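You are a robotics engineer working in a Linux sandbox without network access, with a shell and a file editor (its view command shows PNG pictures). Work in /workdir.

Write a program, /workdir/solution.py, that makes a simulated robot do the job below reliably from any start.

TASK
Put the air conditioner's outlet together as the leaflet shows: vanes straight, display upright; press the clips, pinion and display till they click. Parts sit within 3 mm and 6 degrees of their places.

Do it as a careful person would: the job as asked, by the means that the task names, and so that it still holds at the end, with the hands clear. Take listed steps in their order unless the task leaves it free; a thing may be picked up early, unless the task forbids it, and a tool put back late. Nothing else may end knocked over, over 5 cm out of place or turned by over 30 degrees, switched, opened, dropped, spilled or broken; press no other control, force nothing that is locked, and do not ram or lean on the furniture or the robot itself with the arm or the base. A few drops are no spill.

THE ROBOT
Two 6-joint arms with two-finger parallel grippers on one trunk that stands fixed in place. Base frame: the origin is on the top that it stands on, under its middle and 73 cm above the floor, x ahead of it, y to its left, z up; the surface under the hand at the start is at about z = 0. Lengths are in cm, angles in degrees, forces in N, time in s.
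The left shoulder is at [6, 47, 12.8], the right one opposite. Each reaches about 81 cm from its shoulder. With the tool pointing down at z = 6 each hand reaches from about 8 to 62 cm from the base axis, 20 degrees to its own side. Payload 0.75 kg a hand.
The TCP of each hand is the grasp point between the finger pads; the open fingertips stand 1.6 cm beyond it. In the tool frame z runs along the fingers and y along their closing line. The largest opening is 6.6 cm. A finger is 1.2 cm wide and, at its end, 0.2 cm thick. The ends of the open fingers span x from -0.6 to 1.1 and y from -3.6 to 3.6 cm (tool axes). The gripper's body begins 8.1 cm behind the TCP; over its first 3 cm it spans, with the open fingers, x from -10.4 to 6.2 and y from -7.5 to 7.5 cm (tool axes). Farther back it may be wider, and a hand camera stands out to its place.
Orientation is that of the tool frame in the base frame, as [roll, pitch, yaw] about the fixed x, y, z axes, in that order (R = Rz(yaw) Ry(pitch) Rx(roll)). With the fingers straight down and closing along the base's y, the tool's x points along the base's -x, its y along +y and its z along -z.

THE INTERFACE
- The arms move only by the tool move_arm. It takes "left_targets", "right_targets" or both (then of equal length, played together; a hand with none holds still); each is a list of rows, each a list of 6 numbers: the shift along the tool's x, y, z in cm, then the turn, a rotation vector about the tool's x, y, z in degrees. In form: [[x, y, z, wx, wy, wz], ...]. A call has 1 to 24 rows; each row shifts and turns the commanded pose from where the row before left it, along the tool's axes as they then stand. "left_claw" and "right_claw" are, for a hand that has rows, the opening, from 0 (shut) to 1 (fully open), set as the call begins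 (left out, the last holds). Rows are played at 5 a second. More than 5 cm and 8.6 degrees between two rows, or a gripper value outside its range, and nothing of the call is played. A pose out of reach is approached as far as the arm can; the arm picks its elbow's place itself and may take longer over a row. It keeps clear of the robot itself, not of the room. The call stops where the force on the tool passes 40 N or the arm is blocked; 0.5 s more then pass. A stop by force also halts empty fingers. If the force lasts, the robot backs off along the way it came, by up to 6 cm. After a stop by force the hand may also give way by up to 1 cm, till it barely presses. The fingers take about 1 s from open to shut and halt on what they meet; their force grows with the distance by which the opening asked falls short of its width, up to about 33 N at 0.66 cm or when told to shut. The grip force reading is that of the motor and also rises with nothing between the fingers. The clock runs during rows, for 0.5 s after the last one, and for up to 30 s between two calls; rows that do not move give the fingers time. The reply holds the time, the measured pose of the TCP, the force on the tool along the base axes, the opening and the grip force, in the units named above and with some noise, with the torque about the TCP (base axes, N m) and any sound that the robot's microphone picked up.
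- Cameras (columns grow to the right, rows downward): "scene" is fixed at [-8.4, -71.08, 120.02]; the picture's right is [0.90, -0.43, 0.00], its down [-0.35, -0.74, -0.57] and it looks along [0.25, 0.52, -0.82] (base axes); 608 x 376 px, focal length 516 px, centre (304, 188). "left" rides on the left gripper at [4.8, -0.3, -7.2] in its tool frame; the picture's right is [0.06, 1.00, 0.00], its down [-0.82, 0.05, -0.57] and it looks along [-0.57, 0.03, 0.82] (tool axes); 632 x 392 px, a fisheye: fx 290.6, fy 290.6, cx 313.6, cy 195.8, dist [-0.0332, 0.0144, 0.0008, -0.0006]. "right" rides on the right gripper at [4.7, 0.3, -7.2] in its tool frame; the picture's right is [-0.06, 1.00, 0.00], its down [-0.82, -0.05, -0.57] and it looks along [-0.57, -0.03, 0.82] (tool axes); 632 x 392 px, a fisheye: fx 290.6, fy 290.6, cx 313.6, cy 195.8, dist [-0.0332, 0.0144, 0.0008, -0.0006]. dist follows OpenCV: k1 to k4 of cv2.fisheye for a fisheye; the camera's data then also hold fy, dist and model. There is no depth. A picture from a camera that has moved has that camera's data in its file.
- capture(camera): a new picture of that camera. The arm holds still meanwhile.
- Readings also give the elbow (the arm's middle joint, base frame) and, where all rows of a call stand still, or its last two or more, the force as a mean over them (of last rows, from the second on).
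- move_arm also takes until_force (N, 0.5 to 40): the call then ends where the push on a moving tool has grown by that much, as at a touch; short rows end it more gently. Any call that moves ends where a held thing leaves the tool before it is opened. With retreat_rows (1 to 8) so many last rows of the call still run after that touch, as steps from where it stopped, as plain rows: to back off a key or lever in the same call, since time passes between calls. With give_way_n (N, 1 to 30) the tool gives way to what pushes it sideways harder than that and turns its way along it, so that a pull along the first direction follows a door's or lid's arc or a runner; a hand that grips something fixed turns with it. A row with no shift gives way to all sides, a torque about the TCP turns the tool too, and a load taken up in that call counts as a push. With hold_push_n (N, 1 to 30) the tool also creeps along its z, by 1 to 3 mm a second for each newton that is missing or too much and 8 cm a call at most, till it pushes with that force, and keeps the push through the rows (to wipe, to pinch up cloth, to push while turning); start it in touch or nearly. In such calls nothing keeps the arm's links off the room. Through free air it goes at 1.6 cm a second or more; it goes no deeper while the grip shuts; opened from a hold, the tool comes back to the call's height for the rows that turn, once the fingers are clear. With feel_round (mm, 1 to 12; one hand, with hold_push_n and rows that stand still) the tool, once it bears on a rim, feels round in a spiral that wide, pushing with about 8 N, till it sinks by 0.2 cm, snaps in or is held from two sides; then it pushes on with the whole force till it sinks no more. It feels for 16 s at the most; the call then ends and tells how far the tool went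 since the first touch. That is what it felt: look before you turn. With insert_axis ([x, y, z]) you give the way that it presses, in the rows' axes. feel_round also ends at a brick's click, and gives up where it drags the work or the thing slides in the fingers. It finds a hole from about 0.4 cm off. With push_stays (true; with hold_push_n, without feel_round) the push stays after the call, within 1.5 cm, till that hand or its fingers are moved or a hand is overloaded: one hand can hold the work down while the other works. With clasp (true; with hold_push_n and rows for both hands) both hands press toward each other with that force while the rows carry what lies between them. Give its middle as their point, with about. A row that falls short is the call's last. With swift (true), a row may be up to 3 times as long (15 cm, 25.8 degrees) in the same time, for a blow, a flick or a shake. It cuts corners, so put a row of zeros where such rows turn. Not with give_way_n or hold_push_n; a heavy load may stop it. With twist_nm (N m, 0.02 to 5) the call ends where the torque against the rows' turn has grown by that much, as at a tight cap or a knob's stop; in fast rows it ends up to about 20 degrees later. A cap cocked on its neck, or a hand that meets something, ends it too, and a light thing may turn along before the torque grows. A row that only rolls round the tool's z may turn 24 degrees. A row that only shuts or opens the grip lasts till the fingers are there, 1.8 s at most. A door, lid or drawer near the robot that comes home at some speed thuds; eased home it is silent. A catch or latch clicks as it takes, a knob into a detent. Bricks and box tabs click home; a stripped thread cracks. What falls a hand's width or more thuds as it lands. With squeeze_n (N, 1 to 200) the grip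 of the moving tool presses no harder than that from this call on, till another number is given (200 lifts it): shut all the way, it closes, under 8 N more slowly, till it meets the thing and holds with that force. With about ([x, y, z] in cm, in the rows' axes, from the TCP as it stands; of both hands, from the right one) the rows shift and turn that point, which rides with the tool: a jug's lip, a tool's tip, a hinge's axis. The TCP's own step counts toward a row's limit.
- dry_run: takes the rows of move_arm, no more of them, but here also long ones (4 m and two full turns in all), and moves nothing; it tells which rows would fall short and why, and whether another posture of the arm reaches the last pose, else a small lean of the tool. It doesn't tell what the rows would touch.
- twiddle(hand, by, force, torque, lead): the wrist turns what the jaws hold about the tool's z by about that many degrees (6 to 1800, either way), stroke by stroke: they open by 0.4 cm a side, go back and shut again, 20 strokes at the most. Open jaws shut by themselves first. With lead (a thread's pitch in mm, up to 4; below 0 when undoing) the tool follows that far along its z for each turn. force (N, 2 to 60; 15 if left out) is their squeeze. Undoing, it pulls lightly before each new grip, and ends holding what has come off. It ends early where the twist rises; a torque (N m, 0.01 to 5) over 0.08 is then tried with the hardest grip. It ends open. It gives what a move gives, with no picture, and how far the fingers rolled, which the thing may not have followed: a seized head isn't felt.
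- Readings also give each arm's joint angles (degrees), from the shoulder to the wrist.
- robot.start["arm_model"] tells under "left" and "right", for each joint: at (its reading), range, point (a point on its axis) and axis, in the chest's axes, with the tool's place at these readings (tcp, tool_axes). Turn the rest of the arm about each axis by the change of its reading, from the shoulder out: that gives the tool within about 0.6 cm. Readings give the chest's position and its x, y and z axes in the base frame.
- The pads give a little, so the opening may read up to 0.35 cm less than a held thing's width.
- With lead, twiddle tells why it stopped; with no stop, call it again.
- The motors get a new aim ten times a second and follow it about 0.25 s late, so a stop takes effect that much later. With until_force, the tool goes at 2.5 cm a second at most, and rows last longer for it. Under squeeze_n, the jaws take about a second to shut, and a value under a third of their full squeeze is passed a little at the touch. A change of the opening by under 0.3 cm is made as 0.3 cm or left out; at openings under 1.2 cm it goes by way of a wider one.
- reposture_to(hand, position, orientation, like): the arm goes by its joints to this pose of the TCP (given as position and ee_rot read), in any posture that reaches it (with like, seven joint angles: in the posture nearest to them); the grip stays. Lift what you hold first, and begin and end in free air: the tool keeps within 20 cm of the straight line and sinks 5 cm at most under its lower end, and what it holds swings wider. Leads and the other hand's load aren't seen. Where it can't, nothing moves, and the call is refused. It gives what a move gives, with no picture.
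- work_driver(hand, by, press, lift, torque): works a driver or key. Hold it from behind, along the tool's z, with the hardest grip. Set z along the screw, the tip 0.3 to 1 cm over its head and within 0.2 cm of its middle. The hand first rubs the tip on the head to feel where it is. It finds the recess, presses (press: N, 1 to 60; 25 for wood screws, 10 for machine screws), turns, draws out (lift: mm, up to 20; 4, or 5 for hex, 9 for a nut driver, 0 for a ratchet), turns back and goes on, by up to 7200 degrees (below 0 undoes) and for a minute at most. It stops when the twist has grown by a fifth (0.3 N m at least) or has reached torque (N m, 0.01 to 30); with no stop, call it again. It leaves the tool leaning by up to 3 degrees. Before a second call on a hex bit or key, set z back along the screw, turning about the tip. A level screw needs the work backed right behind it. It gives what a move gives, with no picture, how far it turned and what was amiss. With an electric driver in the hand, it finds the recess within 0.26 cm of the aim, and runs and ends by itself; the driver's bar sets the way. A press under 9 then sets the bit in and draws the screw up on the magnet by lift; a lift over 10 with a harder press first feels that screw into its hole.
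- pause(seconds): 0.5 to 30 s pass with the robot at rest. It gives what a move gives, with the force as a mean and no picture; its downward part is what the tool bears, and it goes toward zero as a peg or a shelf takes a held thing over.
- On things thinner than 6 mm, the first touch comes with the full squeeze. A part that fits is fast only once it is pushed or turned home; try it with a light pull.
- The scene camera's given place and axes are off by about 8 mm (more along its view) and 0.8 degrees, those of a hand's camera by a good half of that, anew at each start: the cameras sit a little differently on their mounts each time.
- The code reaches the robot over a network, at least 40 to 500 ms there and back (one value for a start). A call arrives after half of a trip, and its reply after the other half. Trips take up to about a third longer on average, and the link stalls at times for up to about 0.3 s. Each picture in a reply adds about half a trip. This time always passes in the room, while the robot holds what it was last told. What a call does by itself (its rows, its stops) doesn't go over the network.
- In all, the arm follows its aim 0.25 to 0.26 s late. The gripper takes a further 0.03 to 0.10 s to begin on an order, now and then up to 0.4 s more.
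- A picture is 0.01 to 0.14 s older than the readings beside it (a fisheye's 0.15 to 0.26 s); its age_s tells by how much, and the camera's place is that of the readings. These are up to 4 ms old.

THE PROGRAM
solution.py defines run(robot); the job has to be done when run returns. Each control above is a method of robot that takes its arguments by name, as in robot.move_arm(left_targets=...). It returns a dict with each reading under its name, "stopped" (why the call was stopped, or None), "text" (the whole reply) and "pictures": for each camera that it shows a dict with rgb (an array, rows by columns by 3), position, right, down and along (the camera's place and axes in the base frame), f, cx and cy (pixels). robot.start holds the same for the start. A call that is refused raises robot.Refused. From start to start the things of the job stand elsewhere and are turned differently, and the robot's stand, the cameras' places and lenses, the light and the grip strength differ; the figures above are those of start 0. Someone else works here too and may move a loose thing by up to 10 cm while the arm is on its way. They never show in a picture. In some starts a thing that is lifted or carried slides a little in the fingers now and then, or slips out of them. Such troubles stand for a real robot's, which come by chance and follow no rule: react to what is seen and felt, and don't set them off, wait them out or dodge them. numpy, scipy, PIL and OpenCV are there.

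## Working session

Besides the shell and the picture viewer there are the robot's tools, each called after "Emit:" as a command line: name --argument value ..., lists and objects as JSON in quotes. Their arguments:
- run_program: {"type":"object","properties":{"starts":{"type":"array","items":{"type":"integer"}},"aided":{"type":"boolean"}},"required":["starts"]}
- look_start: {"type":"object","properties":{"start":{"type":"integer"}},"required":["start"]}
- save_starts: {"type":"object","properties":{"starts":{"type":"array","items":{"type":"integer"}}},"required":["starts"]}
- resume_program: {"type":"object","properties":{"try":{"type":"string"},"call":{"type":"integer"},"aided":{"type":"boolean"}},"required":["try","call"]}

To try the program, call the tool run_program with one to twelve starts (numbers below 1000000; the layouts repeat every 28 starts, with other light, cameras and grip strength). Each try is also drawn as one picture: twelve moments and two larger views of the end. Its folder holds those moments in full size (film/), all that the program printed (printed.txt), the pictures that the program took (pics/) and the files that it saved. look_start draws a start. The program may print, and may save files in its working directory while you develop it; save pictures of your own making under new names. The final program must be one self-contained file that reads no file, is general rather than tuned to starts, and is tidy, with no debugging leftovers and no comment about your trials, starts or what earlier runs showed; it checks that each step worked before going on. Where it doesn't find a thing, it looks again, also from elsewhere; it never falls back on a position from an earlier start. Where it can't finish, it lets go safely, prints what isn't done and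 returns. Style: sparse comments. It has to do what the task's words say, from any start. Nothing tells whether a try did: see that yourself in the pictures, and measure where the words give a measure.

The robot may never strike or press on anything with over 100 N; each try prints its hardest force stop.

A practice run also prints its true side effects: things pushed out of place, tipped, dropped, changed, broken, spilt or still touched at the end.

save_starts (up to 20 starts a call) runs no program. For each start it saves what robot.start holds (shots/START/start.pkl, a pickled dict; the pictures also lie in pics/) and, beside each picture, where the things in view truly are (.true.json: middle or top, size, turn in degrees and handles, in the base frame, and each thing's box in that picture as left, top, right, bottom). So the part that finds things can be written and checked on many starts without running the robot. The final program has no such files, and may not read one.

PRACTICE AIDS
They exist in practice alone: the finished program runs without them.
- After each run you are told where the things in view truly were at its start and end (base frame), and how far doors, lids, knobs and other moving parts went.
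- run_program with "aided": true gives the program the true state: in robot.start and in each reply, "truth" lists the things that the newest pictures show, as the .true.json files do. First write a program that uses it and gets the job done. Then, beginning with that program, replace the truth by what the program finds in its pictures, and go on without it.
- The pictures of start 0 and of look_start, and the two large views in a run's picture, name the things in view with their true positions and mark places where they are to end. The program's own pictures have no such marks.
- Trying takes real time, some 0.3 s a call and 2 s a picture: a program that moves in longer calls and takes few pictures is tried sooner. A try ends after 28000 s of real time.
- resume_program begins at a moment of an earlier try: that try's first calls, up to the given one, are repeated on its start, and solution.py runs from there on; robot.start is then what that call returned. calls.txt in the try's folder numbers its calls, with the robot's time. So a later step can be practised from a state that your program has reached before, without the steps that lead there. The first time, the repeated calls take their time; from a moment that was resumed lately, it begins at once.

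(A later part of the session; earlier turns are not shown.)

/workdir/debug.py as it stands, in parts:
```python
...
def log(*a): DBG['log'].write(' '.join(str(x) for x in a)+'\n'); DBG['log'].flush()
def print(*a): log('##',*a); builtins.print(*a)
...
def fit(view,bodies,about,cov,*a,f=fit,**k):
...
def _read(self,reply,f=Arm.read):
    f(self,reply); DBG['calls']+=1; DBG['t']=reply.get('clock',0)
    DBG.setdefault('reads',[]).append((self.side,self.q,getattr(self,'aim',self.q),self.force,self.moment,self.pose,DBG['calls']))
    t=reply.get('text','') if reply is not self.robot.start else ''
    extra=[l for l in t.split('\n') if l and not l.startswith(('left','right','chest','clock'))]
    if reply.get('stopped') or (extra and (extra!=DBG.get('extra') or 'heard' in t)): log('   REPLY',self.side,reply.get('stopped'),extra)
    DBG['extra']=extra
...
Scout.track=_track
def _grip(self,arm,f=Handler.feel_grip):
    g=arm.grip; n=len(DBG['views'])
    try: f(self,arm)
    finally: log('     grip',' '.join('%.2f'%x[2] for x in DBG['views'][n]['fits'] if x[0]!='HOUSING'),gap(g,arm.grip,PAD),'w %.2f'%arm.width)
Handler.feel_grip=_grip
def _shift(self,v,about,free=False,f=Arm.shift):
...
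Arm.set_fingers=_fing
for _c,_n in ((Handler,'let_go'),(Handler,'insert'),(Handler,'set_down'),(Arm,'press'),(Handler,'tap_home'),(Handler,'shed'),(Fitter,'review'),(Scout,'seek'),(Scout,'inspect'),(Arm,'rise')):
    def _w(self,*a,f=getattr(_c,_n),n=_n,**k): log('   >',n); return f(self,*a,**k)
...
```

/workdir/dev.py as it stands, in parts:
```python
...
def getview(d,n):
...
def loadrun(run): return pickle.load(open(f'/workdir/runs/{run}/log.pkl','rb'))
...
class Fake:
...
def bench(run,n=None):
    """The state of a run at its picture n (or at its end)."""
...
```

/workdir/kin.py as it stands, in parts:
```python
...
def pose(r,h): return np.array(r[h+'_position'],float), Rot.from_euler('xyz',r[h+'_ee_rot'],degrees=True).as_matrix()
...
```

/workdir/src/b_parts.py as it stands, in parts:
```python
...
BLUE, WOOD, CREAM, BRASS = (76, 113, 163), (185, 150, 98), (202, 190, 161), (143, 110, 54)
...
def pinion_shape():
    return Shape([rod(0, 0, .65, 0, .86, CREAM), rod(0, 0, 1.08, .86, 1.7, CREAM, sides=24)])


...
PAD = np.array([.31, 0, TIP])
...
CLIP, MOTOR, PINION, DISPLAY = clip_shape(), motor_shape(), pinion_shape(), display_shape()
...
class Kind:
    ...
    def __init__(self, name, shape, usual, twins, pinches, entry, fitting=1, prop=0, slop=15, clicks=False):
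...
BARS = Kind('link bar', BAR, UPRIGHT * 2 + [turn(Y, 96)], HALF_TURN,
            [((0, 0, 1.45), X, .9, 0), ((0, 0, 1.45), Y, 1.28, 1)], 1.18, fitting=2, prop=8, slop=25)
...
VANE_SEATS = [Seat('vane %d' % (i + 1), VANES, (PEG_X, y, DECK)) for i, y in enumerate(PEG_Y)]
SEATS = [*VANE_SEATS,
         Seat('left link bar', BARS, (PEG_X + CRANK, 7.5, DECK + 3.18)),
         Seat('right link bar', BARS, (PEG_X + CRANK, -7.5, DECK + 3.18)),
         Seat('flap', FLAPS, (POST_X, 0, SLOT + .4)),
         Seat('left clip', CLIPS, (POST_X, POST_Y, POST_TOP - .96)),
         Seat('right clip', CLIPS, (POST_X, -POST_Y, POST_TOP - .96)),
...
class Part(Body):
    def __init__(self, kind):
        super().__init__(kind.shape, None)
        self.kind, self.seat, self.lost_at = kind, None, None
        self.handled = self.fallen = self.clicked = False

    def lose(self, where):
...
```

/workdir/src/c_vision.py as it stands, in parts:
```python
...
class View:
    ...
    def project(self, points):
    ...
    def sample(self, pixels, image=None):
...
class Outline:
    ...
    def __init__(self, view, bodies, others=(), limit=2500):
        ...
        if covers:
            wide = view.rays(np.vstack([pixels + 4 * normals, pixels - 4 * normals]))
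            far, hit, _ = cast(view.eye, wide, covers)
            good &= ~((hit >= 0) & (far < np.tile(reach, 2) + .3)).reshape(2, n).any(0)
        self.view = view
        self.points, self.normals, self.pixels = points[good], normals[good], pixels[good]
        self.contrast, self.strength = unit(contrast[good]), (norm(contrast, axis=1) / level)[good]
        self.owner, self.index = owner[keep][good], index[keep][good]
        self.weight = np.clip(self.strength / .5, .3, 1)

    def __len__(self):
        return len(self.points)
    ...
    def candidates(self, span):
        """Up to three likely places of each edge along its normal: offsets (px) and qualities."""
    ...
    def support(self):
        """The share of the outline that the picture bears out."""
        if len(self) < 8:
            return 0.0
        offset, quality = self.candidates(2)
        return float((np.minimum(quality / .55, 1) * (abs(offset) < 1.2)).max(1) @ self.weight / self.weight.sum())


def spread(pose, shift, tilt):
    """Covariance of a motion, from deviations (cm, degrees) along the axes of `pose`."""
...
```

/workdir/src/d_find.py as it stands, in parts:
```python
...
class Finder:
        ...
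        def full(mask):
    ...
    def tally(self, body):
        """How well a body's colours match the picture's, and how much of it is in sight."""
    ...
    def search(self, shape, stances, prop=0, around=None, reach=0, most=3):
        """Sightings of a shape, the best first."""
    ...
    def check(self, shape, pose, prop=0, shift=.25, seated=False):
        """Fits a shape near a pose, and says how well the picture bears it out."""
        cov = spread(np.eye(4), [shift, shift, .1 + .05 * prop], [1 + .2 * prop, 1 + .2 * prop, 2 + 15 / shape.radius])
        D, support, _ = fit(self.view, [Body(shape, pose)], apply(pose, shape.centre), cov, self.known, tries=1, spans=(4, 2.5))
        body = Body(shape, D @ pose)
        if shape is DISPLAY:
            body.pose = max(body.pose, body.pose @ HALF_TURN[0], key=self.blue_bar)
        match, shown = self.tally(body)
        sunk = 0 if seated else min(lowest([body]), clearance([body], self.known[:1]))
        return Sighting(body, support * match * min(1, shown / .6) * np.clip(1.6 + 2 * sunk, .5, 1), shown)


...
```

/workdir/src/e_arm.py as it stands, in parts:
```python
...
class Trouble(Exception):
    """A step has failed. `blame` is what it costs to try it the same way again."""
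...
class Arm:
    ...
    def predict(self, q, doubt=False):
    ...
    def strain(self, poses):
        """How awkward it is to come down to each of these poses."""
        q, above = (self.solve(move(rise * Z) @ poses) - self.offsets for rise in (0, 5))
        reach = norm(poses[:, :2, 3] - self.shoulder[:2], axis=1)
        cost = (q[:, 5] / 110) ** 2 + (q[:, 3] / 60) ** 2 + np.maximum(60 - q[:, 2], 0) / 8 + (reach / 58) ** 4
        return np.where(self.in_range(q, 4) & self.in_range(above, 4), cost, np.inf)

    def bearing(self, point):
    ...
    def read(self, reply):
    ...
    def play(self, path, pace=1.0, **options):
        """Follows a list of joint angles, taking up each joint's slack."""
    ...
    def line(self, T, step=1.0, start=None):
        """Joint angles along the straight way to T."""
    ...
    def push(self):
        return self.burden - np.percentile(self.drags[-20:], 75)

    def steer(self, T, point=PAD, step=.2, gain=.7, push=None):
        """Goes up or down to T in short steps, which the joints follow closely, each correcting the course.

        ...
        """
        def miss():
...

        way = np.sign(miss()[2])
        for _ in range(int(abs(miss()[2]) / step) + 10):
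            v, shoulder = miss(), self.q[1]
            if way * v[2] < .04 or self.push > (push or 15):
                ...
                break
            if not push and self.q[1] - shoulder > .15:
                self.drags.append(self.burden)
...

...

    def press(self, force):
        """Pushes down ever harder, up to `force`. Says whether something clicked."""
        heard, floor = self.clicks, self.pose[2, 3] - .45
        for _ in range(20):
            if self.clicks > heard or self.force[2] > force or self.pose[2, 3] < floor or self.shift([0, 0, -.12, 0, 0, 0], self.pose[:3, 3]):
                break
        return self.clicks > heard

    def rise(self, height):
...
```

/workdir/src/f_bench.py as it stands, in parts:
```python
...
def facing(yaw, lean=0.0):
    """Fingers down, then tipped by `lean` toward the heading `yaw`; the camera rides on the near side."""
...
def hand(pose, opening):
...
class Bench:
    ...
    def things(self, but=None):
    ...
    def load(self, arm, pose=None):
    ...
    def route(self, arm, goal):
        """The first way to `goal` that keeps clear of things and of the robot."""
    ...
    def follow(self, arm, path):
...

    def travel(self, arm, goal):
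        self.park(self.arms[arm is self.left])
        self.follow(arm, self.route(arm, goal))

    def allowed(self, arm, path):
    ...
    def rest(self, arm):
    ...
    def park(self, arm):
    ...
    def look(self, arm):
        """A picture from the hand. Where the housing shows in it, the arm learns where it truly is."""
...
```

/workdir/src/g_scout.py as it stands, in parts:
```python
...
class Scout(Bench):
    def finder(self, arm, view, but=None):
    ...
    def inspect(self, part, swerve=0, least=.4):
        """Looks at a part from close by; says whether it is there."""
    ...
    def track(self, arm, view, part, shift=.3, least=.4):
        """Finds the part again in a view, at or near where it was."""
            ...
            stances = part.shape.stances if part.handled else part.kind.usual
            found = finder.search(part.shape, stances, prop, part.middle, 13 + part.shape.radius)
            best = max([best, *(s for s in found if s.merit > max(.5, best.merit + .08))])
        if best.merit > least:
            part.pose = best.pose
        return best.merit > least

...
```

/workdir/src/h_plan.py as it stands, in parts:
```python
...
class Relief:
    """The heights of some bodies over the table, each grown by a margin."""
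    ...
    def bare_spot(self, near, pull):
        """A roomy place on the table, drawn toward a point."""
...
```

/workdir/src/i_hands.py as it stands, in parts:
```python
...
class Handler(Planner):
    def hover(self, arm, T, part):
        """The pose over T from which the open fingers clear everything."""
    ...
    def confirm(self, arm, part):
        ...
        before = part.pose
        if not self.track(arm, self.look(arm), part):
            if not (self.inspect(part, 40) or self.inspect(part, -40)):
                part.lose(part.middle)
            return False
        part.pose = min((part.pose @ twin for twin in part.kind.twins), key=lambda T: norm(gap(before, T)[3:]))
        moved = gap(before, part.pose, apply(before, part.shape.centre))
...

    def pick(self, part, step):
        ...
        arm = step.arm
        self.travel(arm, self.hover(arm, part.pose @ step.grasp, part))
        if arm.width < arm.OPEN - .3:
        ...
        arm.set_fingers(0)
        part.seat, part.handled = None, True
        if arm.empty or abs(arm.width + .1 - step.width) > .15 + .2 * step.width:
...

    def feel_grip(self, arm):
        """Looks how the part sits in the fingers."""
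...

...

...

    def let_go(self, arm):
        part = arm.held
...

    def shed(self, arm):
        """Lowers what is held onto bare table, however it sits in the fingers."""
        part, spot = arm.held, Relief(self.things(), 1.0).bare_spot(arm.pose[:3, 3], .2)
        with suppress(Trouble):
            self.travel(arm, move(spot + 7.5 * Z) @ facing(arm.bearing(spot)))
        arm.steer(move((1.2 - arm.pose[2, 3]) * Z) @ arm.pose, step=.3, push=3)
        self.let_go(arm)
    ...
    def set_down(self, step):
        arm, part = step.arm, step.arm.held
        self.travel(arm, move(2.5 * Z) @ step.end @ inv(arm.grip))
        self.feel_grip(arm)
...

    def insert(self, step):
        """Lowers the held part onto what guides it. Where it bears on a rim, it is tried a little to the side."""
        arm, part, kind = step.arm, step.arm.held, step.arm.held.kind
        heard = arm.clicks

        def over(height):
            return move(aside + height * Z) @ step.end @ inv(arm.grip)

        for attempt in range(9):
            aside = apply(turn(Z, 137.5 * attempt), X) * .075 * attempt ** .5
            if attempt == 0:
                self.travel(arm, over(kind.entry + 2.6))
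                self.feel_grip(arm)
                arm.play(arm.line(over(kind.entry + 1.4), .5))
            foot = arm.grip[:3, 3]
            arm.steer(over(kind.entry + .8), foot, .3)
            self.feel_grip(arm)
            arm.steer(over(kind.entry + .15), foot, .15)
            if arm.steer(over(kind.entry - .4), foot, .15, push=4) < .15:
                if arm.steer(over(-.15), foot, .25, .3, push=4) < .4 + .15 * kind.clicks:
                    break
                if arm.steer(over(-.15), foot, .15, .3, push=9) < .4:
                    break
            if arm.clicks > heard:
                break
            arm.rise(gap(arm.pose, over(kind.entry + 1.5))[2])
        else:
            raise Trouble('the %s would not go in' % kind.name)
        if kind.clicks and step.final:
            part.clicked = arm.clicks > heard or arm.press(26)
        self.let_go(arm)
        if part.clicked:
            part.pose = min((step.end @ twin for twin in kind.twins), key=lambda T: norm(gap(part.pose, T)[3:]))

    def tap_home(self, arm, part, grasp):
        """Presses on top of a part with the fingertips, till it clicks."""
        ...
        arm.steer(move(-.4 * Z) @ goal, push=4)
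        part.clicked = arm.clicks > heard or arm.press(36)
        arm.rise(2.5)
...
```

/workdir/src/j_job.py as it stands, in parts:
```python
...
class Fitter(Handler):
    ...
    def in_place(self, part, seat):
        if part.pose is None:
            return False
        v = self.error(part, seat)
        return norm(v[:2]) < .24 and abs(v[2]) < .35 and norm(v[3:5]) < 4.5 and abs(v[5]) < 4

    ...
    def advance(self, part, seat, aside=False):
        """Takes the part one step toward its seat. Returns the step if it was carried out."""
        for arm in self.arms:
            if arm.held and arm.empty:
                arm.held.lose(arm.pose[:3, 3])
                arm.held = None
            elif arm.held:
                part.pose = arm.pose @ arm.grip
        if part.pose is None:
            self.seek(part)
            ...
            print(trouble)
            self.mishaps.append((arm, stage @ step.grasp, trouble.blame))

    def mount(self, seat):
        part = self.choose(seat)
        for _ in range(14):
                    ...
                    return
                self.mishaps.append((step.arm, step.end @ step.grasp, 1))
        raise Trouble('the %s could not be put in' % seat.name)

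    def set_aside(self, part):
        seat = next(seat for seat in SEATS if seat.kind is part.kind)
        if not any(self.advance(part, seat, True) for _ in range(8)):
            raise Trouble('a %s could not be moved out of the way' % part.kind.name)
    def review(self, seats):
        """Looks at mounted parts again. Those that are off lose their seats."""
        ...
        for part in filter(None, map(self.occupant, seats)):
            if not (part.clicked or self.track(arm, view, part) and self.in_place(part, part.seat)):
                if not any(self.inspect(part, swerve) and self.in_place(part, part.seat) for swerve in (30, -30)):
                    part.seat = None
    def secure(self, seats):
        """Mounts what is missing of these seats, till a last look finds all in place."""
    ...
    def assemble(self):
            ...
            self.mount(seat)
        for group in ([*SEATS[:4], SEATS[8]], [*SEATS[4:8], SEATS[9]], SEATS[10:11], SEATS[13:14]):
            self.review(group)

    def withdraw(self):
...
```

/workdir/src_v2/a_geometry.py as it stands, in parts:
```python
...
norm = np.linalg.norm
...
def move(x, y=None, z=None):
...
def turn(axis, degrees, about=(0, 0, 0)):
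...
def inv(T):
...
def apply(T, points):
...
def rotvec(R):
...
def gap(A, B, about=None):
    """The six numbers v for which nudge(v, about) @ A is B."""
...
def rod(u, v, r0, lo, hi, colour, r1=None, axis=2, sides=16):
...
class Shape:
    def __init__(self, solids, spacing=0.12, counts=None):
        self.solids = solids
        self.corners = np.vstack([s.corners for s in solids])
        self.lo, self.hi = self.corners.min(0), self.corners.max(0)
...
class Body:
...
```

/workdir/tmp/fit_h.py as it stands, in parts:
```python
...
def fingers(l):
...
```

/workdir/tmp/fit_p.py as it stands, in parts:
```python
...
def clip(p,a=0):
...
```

```bash
cd /workdir && sed -n '/PLAN left clip t1915/,/PLAN left clip t2065/p' runs/021_start21/log.txt | cut -c1-125 | awk 'NR<18 || (NR>55 && NR<85)' ; sed -n '/PLAN left clip t2065/,/PLAN left clip t2102/p' runs/021_start21/log.txt | cut -c1-125 | tail -12; grep -B1 "PLAN.*" runs/021_start9/log.txt | grep -A2 "no free" | cut -c1-150;  grep -c . runs/021_start21/calls.txt; sed -n '1240,1300p' runs/021_start21/calls.txt | cut -c1-100 | grep -v "move_arm$" | head
```

```text
PLAN left clip t1915 c1143 right from [  7.2 -29.7   0.5] lean (10, 0) w 2.70 -> [13.  10.   0.6] lean (10, 0) slop 0 up 90 
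[143 r c1146 H 0.64 d[-0.11 -0.12 -0.41]]
     check CLIP 0.75 sup 0.96 shown 1.00 [ 0.1   0.06 -0.07  0.13 -0.12  0.01] [  7.32 -29.65   0.4 ]
     fingers 4.50 -> 4.48 f 0 moved [-0.6 -0.5 -0.8]
      steer step 0.35 push None from [-0.4 -0.3  7.1  0.2 -0.2  0.4]
        cmd   0.3   0.2  -3.5 | off   2.8  -0.2   4.9    0.5  -0.1   0.4 | F  -2.0   1.0   4.6 b 1.3 push -3.0
        cmd  -2.0   0.1  -3.5 | off   2.4  -0.5   1.9    0.1  -0.1  -0.3 | F  -0.6  -0.5   4.9 b 3.6 push -0.7
        cmd  -1.7   0.3  -2.4 | off   1.5   0.3   0.5    0.2  -0.1  -0.2 | F   2.1  -0.6   5.8 b 4.7 push 0.4
        cmd  -1.1  -0.2  -1.0 | off  -0.5   0.6  -0.9   -0.1   0.3   0.4 | F   6.9   1.9   0.8 b 2.8 push -1.5
      steer step 0.3 push 4 from [-0.5  0.6 12.  -0.1  0.3  0.4]
        cmd   0.3  -0.4  -3.0 | off   1.0   0.5  10.1    0.4   0.3   0.3 | F   0.4   1.2   6.6 b 4.7 push 0.4
        cmd  -0.7  -0.4  -3.0 | off  -0.0  -1.4   7.4   -0.1  -0.2  -0.4 | F   0.8  -0.9   6.9 b 5.0 push 0.7
        cmd   0.0   1.0  -3.0 | off  -0.2  -1.4   7.3   -0.1  -0.2  -0.4 | F   0.5  -0.8   6.5 b 4.6 push 0.4
        cmd   0.2   1.0  -3.0 | off  -0.4  -1.4   7.1   -0.1  -0.2  -0.4 | F  -0.2  -1.1   6.7 b 4.4 push 0.1
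        cmd   0.3   1.0  -3.0 | off  -0.6  -1.4   7.0   -0.2  -0.2  -0.4 | F  -0.4  -1.1   5.4 b 3.3 push -1.0
        cmd   0.4   1.0  -3.0 | off  -0.8  -1.1   6.6   -0.2  -0.1  -0.4 | F   0.2  -0.7   5.5 b 3.7 push -0.6
        cmd   0.6   0.8  -3.0 | off  -0.9  -1.1   6.3   -0.2  -0.1  -0.4 | F  -0.6  -0.3   6.1 b 3.5 push -0.8
     check CLIP 0.87 sup 0.96 shown 1.00 [ 0.01 -0.01 -0.01  0.14 -0.05 -0.04] [  7.33 -29.65   0.36]
     fingers 4.50 -> 4.48 f 0 moved [-0.3 -0.1 -0.2]
      steer step 0.35 push None from [ 1.9 -2.1  9.5  0.4 -0.5 -0.6]
        cmd  -1.3   1.5  -3.5 | off   1.3   0.1   5.4    0.1   0.1  -0.1 | F   0.8   1.0   6.7 b 5.0 push 0.5
        cmd  -0.9  -0.0  -3.5 | off  -0.4   0.1   1.7   -0.2   0.1  -0.1 | F   0.5   0.1   6.3 b 4.6 push -0.3
        cmd   0.3  -0.1  -2.2 | off   0.0  -0.0  -0.7   -0.0  -0.0   0.0 | F   2.3  -1.2   5.8 b 4.8 push 0.0
      steer step 0.3 push 4 from [ 0.  -0.  11.8 -0.  -0.   0. ]
        cmd  -0.0   0.0  -3.0 | off  -0.5  -0.1  10.1    0.0  -0.1   0.1 | F   1.2  -0.8   6.4 b 5.0 push 0.2
        cmd   0.4   0.0  -3.0 | off   0.5  -0.1   7.3    0.0  -0.1   0.2 | F   0.7   0.2   6.6 b 4.8 push -0.0
        cmd  -0.4   0.1  -3.0 | off   1.1  -0.5   4.3    0.1   0.2   0.3 | F   1.2   1.1   6.5 b 5.2 push 0.3
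        cmd  -0.8   0.3  -3.0 | off   0.8  -0.4   1.8   -0.0   0.3  -0.3 | F   1.1  -0.4   6.5 b 5.1 push 0.2
        cmd  -0.6   0.3  -2.3 | off  -1.3  -1.0  -0.8   -0.1   0.1  -0.3 | F   2.8  -0.7   5.6 b 5.0 push 0.2
     fingers 0.00 -> 2.58 f 33 moved [-1.   0.8 -0. ]
   > rise
        cmd   0.0   0.0   1.8 | off  -1.1  -0.2  -0.9    0.0  -0.0  -0.2 | F   6.6   1.5  -4.7 b 1.9 push -2.9
[146 r c1210]
     grip 0.79 [ 0.   -0.01 -0.13 -0.37 -1.75 -0.21] w 2.58
   > set_down
[147 r c1215]
     grip 0.61 0.70 [ 0.    0.    0.   -0.01 -0.57  0.05] w 2.58
      steer step 0.35 push None from [-1.9 -1.8  4.7 -0.7  0.1 -0.2]
        cmd   1.3   1.3  -3.5 | off   0.8  -1.8   3.2    0.0   0.0  -0.2 | F   5.9  -0.3   4.1 b 4.5 push -0.3
        cmd  -0.6   1.3  -3.5 | off   0.5  -1.1   0.6    0.1   0.0  -0.1 | F   5.8  -0.0   4.7 b 5.2 push 0.4
        cmd  -0.4   0.8  -1.1 | off   0.4  -0.3  -0.7    0.1  -0.0  -0.0 | F   2.0  -0.1   4.1 b 4.3 push -0.5
      steer step 0.2 push 2.5 from [ 0.4 -0.3  8.3  0.1 -0.  -0. ]
        cmd  -0.3   0.2  -2.0 | off   0.4   0.1   6.5   -0.0  -0.0   0.1 | F  -1.9  -0.3   4.0 b 2.9 push -1.9
        cmd  -0.3  -0.1  -2.0 | off   0.6   0.3   5.5    0.0  -0.0   0.1 | F   0.3  -0.3   4.2 b 3.6 push -1.2
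        cmd  -0.4  -0.2  -2.0 | off   0.6   0.2   2.8    0.1  -0.0   0.0 | F   4.2  -0.4   4.7 b 4.9 push 0.0
        cmd  -0.5  -0.1  -2.0 | off   1.0   0.2   2.6    0.2  -0.1   0.0 | F  14.9   0.3   9.1 b 11.4 push 6.6
     fingers 4.50 -> 4.48 f 0 moved [ 0.4  1.1 -2.2]
      steer step 0.35 push None from [-0.6  0.9  6.5 -0.1  0.1  0.2]
        cmd   0.4  -0.6  -3.5 | off  -0.8   0.9   3.7    0.1   0.2   0.2 | F -10.8   0.5   2.8 b -0.4 push -0.7
        cmd   0.6  -0.7  -3.5 | off   0.6   0.9   0.0   -0.0   0.1   0.3 | F -10.9   0.5   2.4 b -1.2 push -1.6
      steer step 0.3 push 4 from [ 0.6  1.  12.2 -0.   0.1  0.3]
        cmd  -0.4  -0.7  -3.0 | off   1.6   0.9  11.5   -0.3  -0.0   0.2 | F   1.0   0.0   3.0 b 2.4 push 2.1
        cmd  -1.1  -0.6  -3.0 | off   2.0  -0.3  10.0   -0.5  -0.3  -0.2 | F   3.2   0.1   4.5 b 5.2 push 4.8
   > rise
        cmd   0.0   0.0   2.7 | off   1.6  -0.4   9.5   -0.4  -0.2  -0.1 | F  -0.7   0.3   1.8 b 2.1 push 1.8
        cmd   0.0   0.0   1.5 | off   0.9  -0.4   9.8   -0.1  -0.2  -0.1 | F  -0.1   0.2   0.5 b 1.2 push 0.8
## the fingers could not get round the clip
PLAN left clip t2102 c1243 left from [13.   9.4  0.4] lean (-35, 0) w 2.70 -> [12.5 23.9  0. ] lean (50, 0) slop 5 up 0 
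## the right arm has no free way
PLAN left clip t1585 c1089 right from [ 12.6 -16.2   2.9] lean (-25, 0) w 2.70 -> [12.1 -0.2  0. ] lean (50, 0) slop 15 up 0 
--
2096
1241 1890.2 s pause
1242 1890.5 s capture
1243 1891.3 s dry_run
1245 1896.9 s dry_run
1247 1902.4 s pause
1248 1902.7 s capture
1249 1909.3 s dry_run
1251 1915.0 s pause
1252 1915.3 s capture
1253 1922.7 s dry_run
```

```bash
cd /workdir && export OMP_NUM_THREADS=1 OPENBLAS_NUM_THREADS=1; cat > tmp/q.py <<'E'
exec(open('/workdir/dev.py').read())
for run in ('021_start21','021_start9','021_start0'):
  d=loadrun(run); b=Fitter(Fake(0))
  for arm in b.arms:
    R=[r for r in d['reads'] if r[0]==arm.side]; rows=[]
    for p,r in zip(R,R[1:]):
        arm.q,arm.force,arm.moment,arm.pose=r[1],r[3],r[4],r[5]
        dz=r[5][2,3]-p[5][2,3]
        if -.6<dz<-.05 and norm(r[5][:2,3]-p[5][:2,3])<.4: rows.append((r[1][1]-p[1][1],r[1][2]-p[1][2],dz,arm.burden,norm(r[5][:2,3]-arm.shoulder[:2])))
    rows=np.array(rows)
    print(run,arm.side,len(rows))
    for name,m in (('dq1>.15',rows[:,0]>.15),('dq1>.15,dq2<0',(rows[:,0]>.15)&(rows[:,1]<-.05)),('dq1>.15,dq2>0',(rows[:,0]>.15)&(rows[:,1]>.05)),('dq1>.15,dq2~0',(rows[:,0]>.15)&(abs(rows[:,1])<=.05))):
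        if m.sum(): print('   ',name,m.sum(),np.percentile(rows[m,3],(5,25,50,75,95)))
E
python3 tmp/q.py; awk '/^PLAN/{s=$0} /  cmd/{n++; if (s ~ / left from/ && n%25==0) printf "%.1f ", $(NF-2)-$NF}' runs/021_start21/log.txt
```

```text
021_start21 left 448
    dq1>.15 211 [-2.9   1.82  3.93  4.78  5.45]
    dq1>.15,dq2<0 21 [-5.26 -4.25 -2.3  -0.89  4.15]
    dq1>.15,dq2>0 100 [2.23 4.22 4.69 4.98 5.55]
    dq1>.15,dq2~0 90 [-0.87  1.23  2.8   3.93  5.1 ]
021_start21 right 306
    dq1>.15 163 [-0.14  2.84  4.    4.86  5.3 ]
    dq1>.15,dq2<0 11 [-3.53 -1.15 -0.31  0.68  1.79]
    dq1>.15,dq2>0 86 [2.25 4.12 4.71 4.99 5.42]
    dq1>.15,dq2~0 66 [0.11 2.13 3.25 3.83 5.07]
021_start9 left 577
    dq1>.15 269 [-0.44  1.67  3.4   4.15  5.03]
    dq1>.15,dq2<0 24 [-3.88 -1.63 -0.17  2.42  6.57]
    dq1>.15,dq2>0 128 [2.26 3.6  3.99 4.39 4.98]
    dq1>.15,dq2~0 117 [-0.16  1.2   2.12  3.4   4.54]
021_start9 right 239
    dq1>.15 127 [-0.81  2.15  3.53  4.14  4.81]
    dq1>.15,dq2<0 7 [-3.14 -2.02 -1.24 -0.81  1.57]
    dq1>.15,dq2>0 55 [2.95 3.85 4.03 4.36 5.51]
    dq1>.15,dq2~0 65 [0.1  1.39 2.64 3.67 4.53]
021_start0 left 323
    dq1>.15 170 [-3.02  3.22  4.51  4.86  5.32]
    dq1>.15,dq2<0 12 [-5.31 -3.85 -3.25 -3.05 -1.72]
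    dq1>.15,dq2>0 122 [2.83 4.4  4.67 4.94 5.35]
    dq1>.15,dq2~0 36 [-0.09  1.49  2.93  3.73  4.76]
021_start0 right 160
    dq1>.15 82 [-0.17  1.52  2.99  3.82  4.46]
    dq1>.15,dq2<0 5 [-2.13 -0.63  0.71  1.59  2.83]
    dq1>.15,dq2>0 29 [1.48 3.69 3.88 4.14 4.5 ]
    dq1>.15,dq2~0 48 [0.04 1.06 2.17 3.31 4.04]
5.0 3.8 4.0 3.9 4.2 4.2 4.3 4.1 4.1 4.1 3.8 3.8 4.1 4.2 3.8 4.2 3.6 3.5 0.4 3.6 2.8 2.7 4.4 4.3 4.3 3.5 3.1 4.0 3.9 4.0 3.9 
```

```bash
cd /workdir && for r in 0 9 21; do sed -n '/PLAN flap/,/PLAN left clip/p' runs/021_start$r/log.txt | grep -v "  cmd\|steer\|fingers [0-9]\|> rise" | cut -c1-130; grep "ERROR flap" runs/021_start$r/log.txt | tail -1; done; grep -h -B3 "ERROR .* link bar" runs/021_start0/log.txt | grep "BAR\|ERROR" | cut -c1-120
```

```text
PLAN flap t1382 c909 left from [41.2  5.2  1.6] lean (1, 0) w 4.49 -> [23.3  2.6  3. ] lean (0, 0) slop 0 up 0 SEAT
[120 l c913 H 0.82 d[ 0.66 -0.07 -0.26]]
     check FLAP 0.90 sup 0.99 shown 0.55 [ 0.   -0.02  0.01  0.55  0.62  0.39] [41.16  5.16  1.59]
[121 l c929 H 0.76 d[ 0.5  -0.09  0.55]]
     grip 0.99 [-0.01 -0.   -0.02  0.18 -0.03 -0.04] w 4.38
   > insert
[122 l c932 H 0.94 d[-0.19  0.26 -0.68]]
     grip 0.97 [-0.    0.   -0.    0.02 -0.02 -0.  ] w 4.38
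[123 l c937 H 0.94 d[-0.12  0.13 -0.36]]
     grip 0.97 [-0.   -0.    0.    0.01  0.03 -0.  ] w 4.38
   > let_go
[124 l c957 H 0.93 d[-0.   -0.12  0.21]]
     check FLAP 0.92 sup 0.95 shown 0.58 [-0.    0.02 -0.02  0.35  0.64 -0.04] [21.89  2.43  3.23]
ERROR flap [ 0.04 -0.14  0.07 -0.06  0.44  0.06]
   > review
[125 l c960 H 0.91 d[0.02 0.03 0.33]]
     check FLAP 0.88 sup 0.89 shown 0.66 [ 0.    0.03  0.05 -0.04  0.23 -0.04] [21.89  2.46  3.27]
ERROR flap [ 0.05 -0.1   0.12 -0.09  0.68  0.02]
PLAN left clip t1454 c960 left from [12.5  4.1  0.6] lean (-25, 0) w 2.70 -> [13.4 23.8  0. ] lean (50, 0) slop 15 up 0 
ERROR flap [ 0.05 -0.1   0.12 -0.09  0.68  0.02]
PLAN flap t1488 c1019 right from [42.2  0.2  1.5] lean (10, 1) w 4.49 -> [24.  -1.9  3. ] lean (10, 0) slop 0 up 0 SEAT
[131 r c1022 H 0.71 d[ 0.6   0.19 -0.55]]
     check FLAP 0.75 sup 0.99 shown 0.46 [-0.    0.03  0.14 -0.16  0.72 -0.03] [42.17  0.26  1.63]
[132 r c1041]
     grip 0.97 [-0.    0.01 -0.   -0.29 -0.15  0.21] w 4.38
   > insert
[133 r c1044]
     grip 0.96 [-0.   -0.   -0.   -0.01  0.03  0.01] w 4.38
[134 r c1050]
     grip 0.95 [ 0.    0.    0.   -0.01 -0.01  0.02] w 4.38
   > let_go
[135 r c1067 H 0.90 d[0.17 0.24 0.27]]
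     check FLAP 0.71 sup 0.93 shown 0.46 [-0.02  0.04 -0.07 -0.13  0.66 -0.06] [22.62 -1.85  3.2 ]
ERROR flap [ 0.05  0.06  0.05  0.06  0.49 -0.05]
   > review
[136 r c1070 H 0.87 d[ 0.04  0.22 -0.09]]
     check FLAP 0.88 sup 0.88 shown 0.66 [ 0.01 -0.04  0.04 -0.21  0.19 -0.01] [22.63 -1.89  3.25]
ERROR flap [ 0.06  0.02  0.09 -0.15  0.67 -0.06]
PLAN left clip t1553 c1070 right from [ 12.6 -16.3   0.6] lean (-25, 0) w 2.70 -> [13.8 17.9  0. ] lean (50, 0) slop 15 up 0 
ERROR flap [ 0.05  0.02  0.1  -0.08  0.92 -0.02]
PLAN flap t1751 c1047 right from [44.6 -1.5  1.5] lean (10, 1) w 4.49 -> [24.1 -2.1  3. ] lean (10, 0) slop 0 up 0 SEAT
[131 r c1050 H 0.70 d[ 0.63  0.18 -0.78]]
     check FLAP 0.74 sup 0.98 shown 0.45 [ 0.02 -0.01  0.13 -0.19  0.78 -0.02] [44.59 -1.55  1.63]
[132 r c1063 H 0.80 d[ 0.15 -0.08  0.63]]
     grip 0.99 [ 0.01  0.01  0.01 -0.34 -0.05  0.13] w 4.37
   > insert
[133 r c1066]
     grip 0.97 [-0.    0.    0.   -0.01  0.03  0.01] w 4.37
[134 r c1071]
     grip 0.96 [-0.    0.    0.   -0.02  0.03 -0.  ] w 4.37
   > let_go
[135 r c1089 H 0.91 d[-0.18  0.18  0.21]]
     check FLAP 0.72 sup 0.95 shown 0.46 [-0.01  0.06 -0.03 -0.55  0.64 -0.07] [22.65 -1.85  3.21]
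ERROR flap [0.03 0.29 0.06 0.04 0.54 0.02]
PLAN flap t1816 c1089 left from [22.6 -1.8  3.2] lean (0, 1) w 4.49 -> [24.1 -2.1  3. ] lean (0, 0) slop 0 up 0 SEAT
[136 l c1093 H 0.94 d[-0.6  -0.03 -0.73]]
     check FLAP 0.86 sup 0.94 shown 0.55 [ 0.    0.04 -0.01 -0.07  0.43  0.04] [22.65 -1.81  3.2 ]
[137 l c1108 H 0.94 d[ 0.38 -0.14  0.91]]
     grip 0.97 [ 0.    0.01  0.01 -0.07  0.02 -0.08] w 4.37
   > insert
[138 l c1111]
     grip 0.97 [ 0.    0.   -0.   -0.01 -0.01 -0.  ] w 4.37
[139 l c1117 H 0.90 d[-0.25  0.1  -0.4 ]]
     grip 0.96 [ 0.    0.    0.   -0.01 -0.    0.01] w 4.37
   > let_go
[140 l c1136 H 0.95 d[ 0.36 -0.31  0.61]]
     check FLAP 0.93 sup 0.96 shown 0.58 [ 0.01  0.03 -0.1  -0.01  0.74 -0.01] [22.64 -2.14  3.17]
ERROR flap [ 0.02 -0.01  0.01 -0.04  0.61  0.04]
   > review
[141 r c1140 H 0.90 d[-0.    0.25  0.2 ]]
     check FLAP 0.91 sup 0.91 shown 0.66 [ 0.02 -0.03  0.06  0.07  0.31  0.01] [22.66 -2.17  3.23]
ERROR flap [ 0.04 -0.04  0.07  0.03  0.92  0.05]
PLAN left clip t1902 c1140 right from [ 12.6 -27.2   0.6] lean (10, 0) w 2.70 -> [13.  10.   0.6] lean (10, 0) slop 0 up 90 
ERROR flap [ 0.02 -0.04  0.1   0.    1.12  0.05]
     check BAR 0.82 sup 0.85 shown 0.91 [-0.01  0.07 -0.09 -0.75  0.57 -0.04] [30.94 10.14  5.21]
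ERROR left link bar [ 0.04  0.08  0.03 -0.82  0.37  0.16]
     check BAR 0.84 sup 0.88 shown 0.98 [ 0.02  0.01 -0.03 -0.08 -0.61 -0.07] [30.96 10.15  5.18]
ERROR left link bar [ 0.06  0.1   0.   -0.9  -0.24  0.09]
     check BAR 0.75 sup 0.78 shown 0.90 [-0.   -0.02 -0.06  0.75 -0.04  0.03] [30.91 -4.91  5.18]
ERROR right link bar [ 0.03  0.03 -0.    0.78 -0.05  0.15]
     check BAR 0.86 sup 0.91 shown 0.99 [ 0.01 -0.03  0.04 -0.35 -0.37  0.01] [30.92 -4.95  5.21]
ERROR right link bar [ 0.04  0.    0.03  0.43 -0.42  0.17]
```

```bash
cd /workdir && export OMP_NUM_THREADS=1 OPENBLAS_NUM_THREADS=1; grep -A3 "PLAN pinion" runs/021_start9/log.txt runs/021_start21/log.txt | grep "\[[0-9]* r" ; cat > tmp/q.py <<'E'
exec(open('/workdir/dev.py').read())
ims=[]
for run,ns in (('021_start0',(147,148,155)),):
  d=loadrun(run)
  for n in ns:
    v=getview(d,n); T=v.pose@max((f for f in v.fits if f[0]=='PINION'),key=lambda f:f[2])[1]
    a=np.radians(np.arange(0,360,.5)); r=np.arange(.7,1.4,.004)
    P=np.stack([np.outer(r,np.cos(a)),np.outer(r,np.sin(a)),np.full((len(r),len(a)),1.7)],-1)
    im=v.sample(v.project(apply(T,P.reshape(-1,3))).reshape(len(r),len(a),2),v.rgb.astype(np.float32))
    g=im[(r>.98)&(r<1.06)].mean((0,2)); F=abs(np.fft.rfft(g-g.mean())); print(np.argsort(-F[8:40])[:3]+8)
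    im=(255*(im[:,:,::-1]/255)**.7).astype(np.uint8); im=cv2.resize(im,None,fx=2,fy=1)
    for x in (.9,1.,1.1,1.2): im[int((x-.7)/.004),::8]=(0,0,255)
    ims.append(im)
cv2.imwrite('tmp/m.png',np.vstack(ims))
E
python3 tmp/q.py
```

```text
runs/021_start9/log.txt-[160 r c1324 H 0.71 d[ 0.3  -0.39 -0.3 ]]
runs/021_start21/log.txt-[177 r c1555 H 0.75 d[-0.9  -0.07 -0.62]]
[16 15  8]
[16 15 13]
[16 18 15]
```

View /workdir/tmp/m.png

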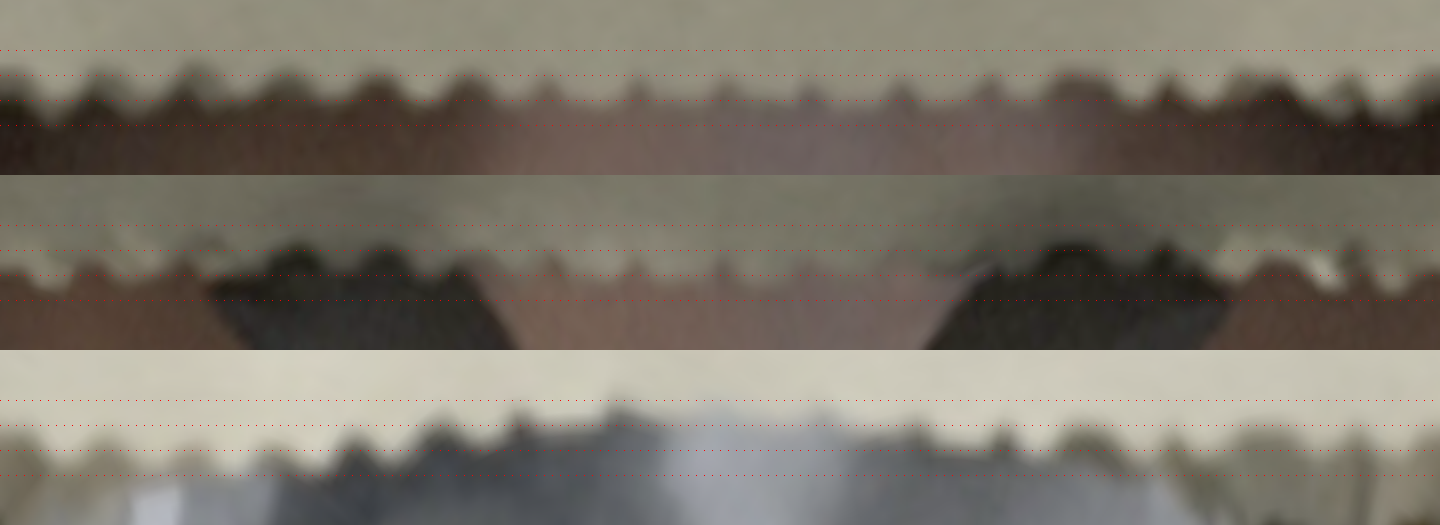

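```bash
cd /workdir && python3 - <<'E'
def sub(f,a,b):
    s=open(f).read(); assert s.count(a)==1,(f,a,s.count(a)); open(f,'w').write(s.replace(a,b))
sub('src/a_geometry.py','''    def __init__(self, solids, spacing=0.12, counts=None):
        self.solids = solids
''','''    def __init__(self, solids, spacing=0.12, counts=None, rough=0.0):
        self.solids, self.rough = solids, rough
''')
sub('src/b_parts.py',"rod(0, 0, 1.08, .86, 1.7, CREAM, sides=24)])","rod(0, 0, 1.07, .86, 1.7, CREAM, sides=24)], rough=.04)")
f='src/c_vision.py'
sub(f,'''        self.weight = np.clip(self.strength / .5, .3, 1)
''','''        self.weight = np.clip(self.strength / .5, .3, 1)
        self.leeway = 1.2 + bodies[0].shape.rough * view.focal[0] / norm(bodies[0].middle - view.eye)
''')
sub(f,'''        offset, quality = self.candidates(2)
        return float((np.minimum(quality / .55, 1) * (abs(offset) < 1.2))''','''        offset, quality = self.candidates(self.leeway + .8)
        return float((np.minimum(quality / .55, 1) * (abs(offset) < self.leeway))''')
sub('src/d_find.py',"self.known, tries=1, spans=(4, 2.5))","self.known, 1 + 3 * (shift > .6), (4, 2.5))")
f='src/e_arm.py'
sub(f,"v, shoulder = miss(), self.q[1]","v, before = miss(), self.q")
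sub(f,"if not push and self.q[1] - shoulder > .15:","if not push and ((self.q - before)[1:3] > (.15, .05)).all():")
sub(f,"np.percentile(self.drags[-20:], 75)","np.percentile(self.drags[-60:], 70)")
sub(f,"+ np.maximum(60 - q[:, 2], 0) / 8 + (reach / 58) ** 4","+ np.maximum(abs(q[:, 2] - 97) - 37, 0) / 6 + (reach / 58) ** 4")
sub(f,'''    def press(self, force):
        """Pushes down ever harder, up to `force`. Says whether something clicked."""
        heard, floor = self.clicks, self.pose[2, 3] - .45
        for _ in range(20):
            if self.clicks > heard or self.force[2] > force or self.pose[2, 3] < floor or self.shift([0, 0, -.12, 0, 0, 0], self.pose[:3, 3]):
                break
''','''    def press(self, force, floor):
        """Pushes down ever harder, up to `force` and no lower than `floor`. Says whether something clicked."""
        heard = self.clicks
        for _ in range(24):
            if self.clicks > heard or self.force[2] > force or self.pose[2, 3] < floor[2, 3]:
                break
            if self.shift([0, 0, -.12, 0, 0, 0], self.pose[:3, 3]):
                break
''')
f='src/f_bench.py'
sub(f,'''    def travel(self, arm, goal):
        self.park(self.arms[arm is self.left])
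        self.follow(arm, self.route(arm, goal))
''','''    def travel(self, arm, goal, onward=None):
        """Goes to `goal`, and makes sure that the arm could go straight on to `onward`."""
        self.park(self.arms[arm is self.left])
        self.follow(arm, self.route(arm, goal))
        if onward is not None and not self.allowed(arm, arm.line(move(-.8 * Z) @ onward, 2)):
            raise Trouble('the %s arm would meet the robot' % arm.side, 20)
''')
f='src/g_scout.py'
sub(f,'''            found = finder.search(part.shape, stances, prop, part.middle, 13 + part.shape.radius)
''','''            found = finder.search(part.shape, stances, prop, part.middle, 13 + part.shape.radius)
            if part.handled and best.merit < .45:
                found.append(finder.check(part.shape, part.pose, 15, .8, True))
''')
sub('src/b_parts.py',"self.handled = self.fallen = self.clicked = False","self.handled = self.fallen = self.faint = self.offered = self.clicked = False")
f='src/i_hands.py'
sub(f,'''        if not self.track(arm, self.look(arm), part):
            if not (self.inspect(part, 40) or self.inspect(part, -40)):
                part.lose(part.middle)
            return False
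''','''        if not self.track(arm, self.look(arm), part, least=.25 if part.faint else .4):
            part.faint = self.inspect(part, 40) or self.inspect(part, -40)
            if not part.faint:
                part.lose(part.middle)
            return False
''')
sub(f,"self.travel(arm, self.hover(arm, part.pose @ step.grasp, part))","self.travel(arm, self.hover(arm, part.pose @ step.grasp, part), part.pose @ step.grasp)")
sub(f,"part.seat, part.handled = None, True","part.seat, part.handled, part.faint = None, True, False")
a=open(f).read(); i=a.index("    def feel_grip"); j=a.index("    def let_go")
a=a[:i]+'''    def match_grip(self, arm):
        """Looks how the part sits in the fingers. Returns how far it had turned, and how well the picture shows it."""
        view = self.look(arm)
        view.covers = hand(arm.pose, arm.width)[:1]
        if arm.empty:
            raise Trouble('the %s has slipped out' % arm.held.kind.name, 0)

        def match(shift, tilt, tries):
            cov = spread(arm.pose, shift, tilt)
            return fit(view, self.load(arm), apply(arm.pose, PAD), cov, self.things(), tries, (6, 4, 2.5))[:2]

        D, support = match([.02, .015, .04], [.4, 1, .4], 0) if arm.support else match([.12, .05, .1], [1.5, 3, 1.5], 2)
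        usual = arm.support or .75
        for limit, shift, tilt in ((.87, .3, 8), (.6, .7, 25)):
            if support < limit * usual:
                loose, better = match([shift, .08, shift], [3, tilt, 3], 6)
                if better > max(support + .12, .72 * usual):
                    D, support = loose, better
        arm.grip, arm.support = inv(arm.pose) @ D @ arm.pose @ arm.grip, arm.support or support
        return norm(rotvec(D)), support

    def feel_grip(self, arm):
        turned, support = self.match_grip(arm)
        if turned > 9 or support < .33:
            raise Trouble('the %s has slid in the fingers' % arm.held.kind.name, .5)

    def take_stock(self, arm):
        """After a mishap: finds out, over bare table, whether and how the part is still held."""
        part = arm.held
        with suppress(Trouble):
            if not arm.empty:
                self.stand_by(arm)
                arm.support = None
                if self.match_grip(arm)[1] < .45:
                    return self.shed(arm)
        part.pose = arm.pose @ arm.grip
        if arm.empty:
            arm.held = None
            part.lose(arm.pose[:3, 3])

'''+a[j:]
open(f,'w').write(a)
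sub(f,'''    def shed(self, arm):
        """Lowers what is held onto bare table, however it sits in the fingers."""
        part, spot = arm.held, Relief(self.things(), 1.0).bare_spot(arm.pose[:3, 3], .2)
        with suppress(Trouble):
            self.travel(arm, move(spot + 7.5 * Z) @ facing(arm.bearing(spot)))
        arm.steer(''','''    def stand_by(self, arm):
        relief = Relief(self.things(), 1.0)
        for near in (arm.pose[:3, 3], self.rest(arm)[:3, 3] * (1, .6, 0)):
            spot = relief.bare_spot(near, .2)
            with suppress(Trouble):
                return self.travel(arm, move(spot + 7.5 * Z) @ facing(arm.bearing(spot)))

    def shed(self, arm):
        """Lowers what is held till it bears on something, however it sits in the fingers."""
        part = arm.held
        arm.steer(''')
sub(f,"self.travel(arm, move(2.5 * Z) @ step.end @ inv(arm.grip))","self.travel(arm, move(2.5 * Z) @ step.end @ inv(arm.grip), step.end @ inv(arm.grip))")
a=open(f).read(); i=a.index("    def insert"); j=a.index("    def tap_home")
a=a[:i]+'''    def insert(self, step):
        """Lowers the held part onto what guides it. Where it bears on a rim, it is tried a little to the side."""
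        arm, part, kind = step.arm, step.arm.held, step.arm.held.kind
        heard, aside = arm.clicks, 0

        def over(height):
            return move(aside + height * Z) @ step.end @ inv(arm.grip)

        def height():
            return -gap(arm.pose, over(0), apply(arm.pose, foot))[2]

        self.travel(arm, over(kind.entry + 2.6), over(0))
        self.feel_grip(arm)
        arm.play(arm.line(over(kind.entry + 1.4), .5))
        part.offered = step.final
        for attempt in range(8):
            foot, aside = arm.grip[:3, 3], apply(turn(Z, 137.5 * attempt), X) * .075 * attempt ** .5
            arm.steer(over(kind.entry + .8), foot, .3)
            self.feel_grip(arm)
            arm.steer(over(kind.entry + .15), foot, .15)
            arm.steer(over(kind.entry - .45), foot, .15, push=5)
            if height() < kind.entry - .17:
                arm.steer(over(-.15), foot, .25, .3, push=4)
                if kind.clicks and step.final:
                    part.clicked = arm.clicks > heard or arm.press(26, over(-.35))
                elif height() > .2:
                    arm.steer(over(-.15), foot, .15, .3, push=9)
                if part.clicked or height() < .25 + .15 * kind.clicks:
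                    self.let_go(arm)
                    part.pose = step.end if part.clicked else part.pose
                    return
            arm.rise(kind.entry + 1.6 - height())
        raise Trouble('the %s would not go in' % kind.name)

'''+a[j:]
open(f,'w').write(a)
sub(f,"arm.press(36)","arm.press(36, move(-.7 * Z) @ goal)")
f='src/j_job.py'
sub(f,'''        for arm in self.arms:
            if arm.held and arm.empty:
                arm.held.lose(arm.pose[:3, 3])
                arm.held = None
            elif arm.held:
                part.pose = arm.pose @ arm.grip
        if part.pose is None:''','''        if part.pose is None:''')
sub(f,'''            self.mishaps.append((arm, stage @ step.grasp, trouble.blame))
''','''            self.mishaps.append((arm, stage @ step.grasp, trouble.blame))
            if arm.held:
                self.take_stock(arm)
''')
sub(f,'''                self.mishaps.append((step.arm, step.end @ step.grasp, 1))
''','''                self.mishaps.append((step.arm, step.end @ step.grasp, 1))
            if part.kind is BARS and part.offered and part.pose is not None:
                self.set_aside(part)
                self.secure([s for s in VANE_SEATS if s.at[1] * seat.at[1] > 0])
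            part.offered = False
''')
sub(f,"self.track(arm, view, part) and self.in_place(part, part.seat)):","self.track(arm, view, part, least=.3) and self.in_place(part, part.seat)):")
sub(f,"self.inspect(part, swerve) and","self.inspect(part, swerve, .3) and")
sub(f,"norm(v[:2]) < .24","norm(v[:2]) < .22")
sub(f,'''        for group in ([*SEATS[:4], SEATS[8]], [*SEATS[4:8], SEATS[9]], SEATS[10:11], SEATS[13:14]):
            self.review(group)
''','''        for group in (SEATS[8:9], SEATS[9:10]):
            self.secure(group)
''')
sub(f,'''            if arm.held:
                self.shed(arm)''','''            if arm.held:
                self.stand_by(arm)
                self.shed(arm)''')
f='debug.py'
sub(f,"def _grip(self,arm,f=Handler.feel_grip):","def _grip(self,arm,f=Handler.match_grip):")
sub(f,"    try: f(self,arm)\n    finally: log('     grip'","    try: return f(self,arm)\n    finally: log('     grip'")
sub(f,"Handler.feel_grip=_grip","Handler.match_grip=_grip")
sub(f,"if l and not l.startswith(('left','right','chest','clock'))]","if l and ('short' in l or not l.startswith(('left','right','chest','clock')))]")
sub(f,"(Handler,'shed'),","(Handler,'shed'),(Handler,'take_stock'),")
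open(f,'a').write('''
def _allowed(self,arm,path,f=Bench.allowed):
    r=f(self,arm,path)
    if not r: log('     not allowed',arm.side,arm.predict(path[-1])[:3,3].round(1))
    return r
Bench.allowed=_allowed
''')
E
export OMP_NUM_THREADS=1 OPENBLAS_NUM_THREADS=1; cat > tmp/q.py <<'E'
exec(open('/workdir/dev.py').read())
for n in (147,148,149,150,151):
    b,d=bench('021_start0',n); v=getview(d,n); p=b.parts[14]
    T=v.pose@(d['views'][147]['fits'][-1][1] if n==147 else d['views'][148]['fits'][-1][1]); p.pose=None
    r=[fit(v,[Body(PINION,T)],apply(v.tool,PAD),spread(v.tool,s,t),b.things(),k,(6,4,2.5)) for s,t,k in (([.02,.015,.04],[.4,1,.4],0),([.3,.08,.3],[3,8,3],6))]
    print(n,[(round(x[1],2),gap(T,x[0]@T)[:3]) for x in r])
E
python3 tmp/q.py; python3 build.py debug.py
```

```text
147 [(0.93, array([-0., -0.,  0.])), (0.9, array([-0.01, -0.09,  0.02]))]
148 [(0.82, array([ 0.,  0., -0.])), (0.81, array([ 0.01, -0.01,  0.12]))]
149 [(0.6, array([ 0., -0.,  0.])), (0.7, array([-0.31, -0.53, -0.04]))]
150 [(0.6, array([ 0., -0., -0.])), (0.63, array([-0.25, -0.42,  0.  ]))]
151 [(0.58, array([0., 0., 0.])), (0.64, array([-0.  , -0.01, -0.02]))]
```

```bash
cd /workdir && export OMP_NUM_THREADS=1 OPENBLAS_NUM_THREADS=1; cat >> tmp/q.py <<'E'
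    F=b.finder(b.right,v); print('    tally',[np.array(F.tally(Body(PINION,x[0]@T))) for x in r])
E
python3 tmp/q.py
```

```text
147 [(0.93, array([-0., -0.,  0.])), (0.9, array([-0.01, -0.09,  0.02]))]
    tally [array([0.94, 1.  ]), array([0.94, 1.  ])]
148 [(0.82, array([ 0.,  0., -0.])), (0.81, array([ 0.01, -0.01,  0.12]))]
    tally [array([0.6, 1. ]), array([0.59, 1.  ])]
149 [(0.6, array([ 0., -0.,  0.])), (0.7, array([-0.31, -0.53, -0.04]))]
    tally [array([0.77, 1.  ]), array([0.77, 1.  ])]
150 [(0.6, array([ 0., -0., -0.])), (0.63, array([-0.25, -0.42,  0.  ]))]
    tally [array([0.78, 1.  ]), array([0.77, 1.  ])]
151 [(0.58, array([0., 0., 0.])), (0.64, array([-0.  , -0.01, -0.02]))]
    tally [array([0.79, 1.  ]), array([0.79, 1.  ])]
```

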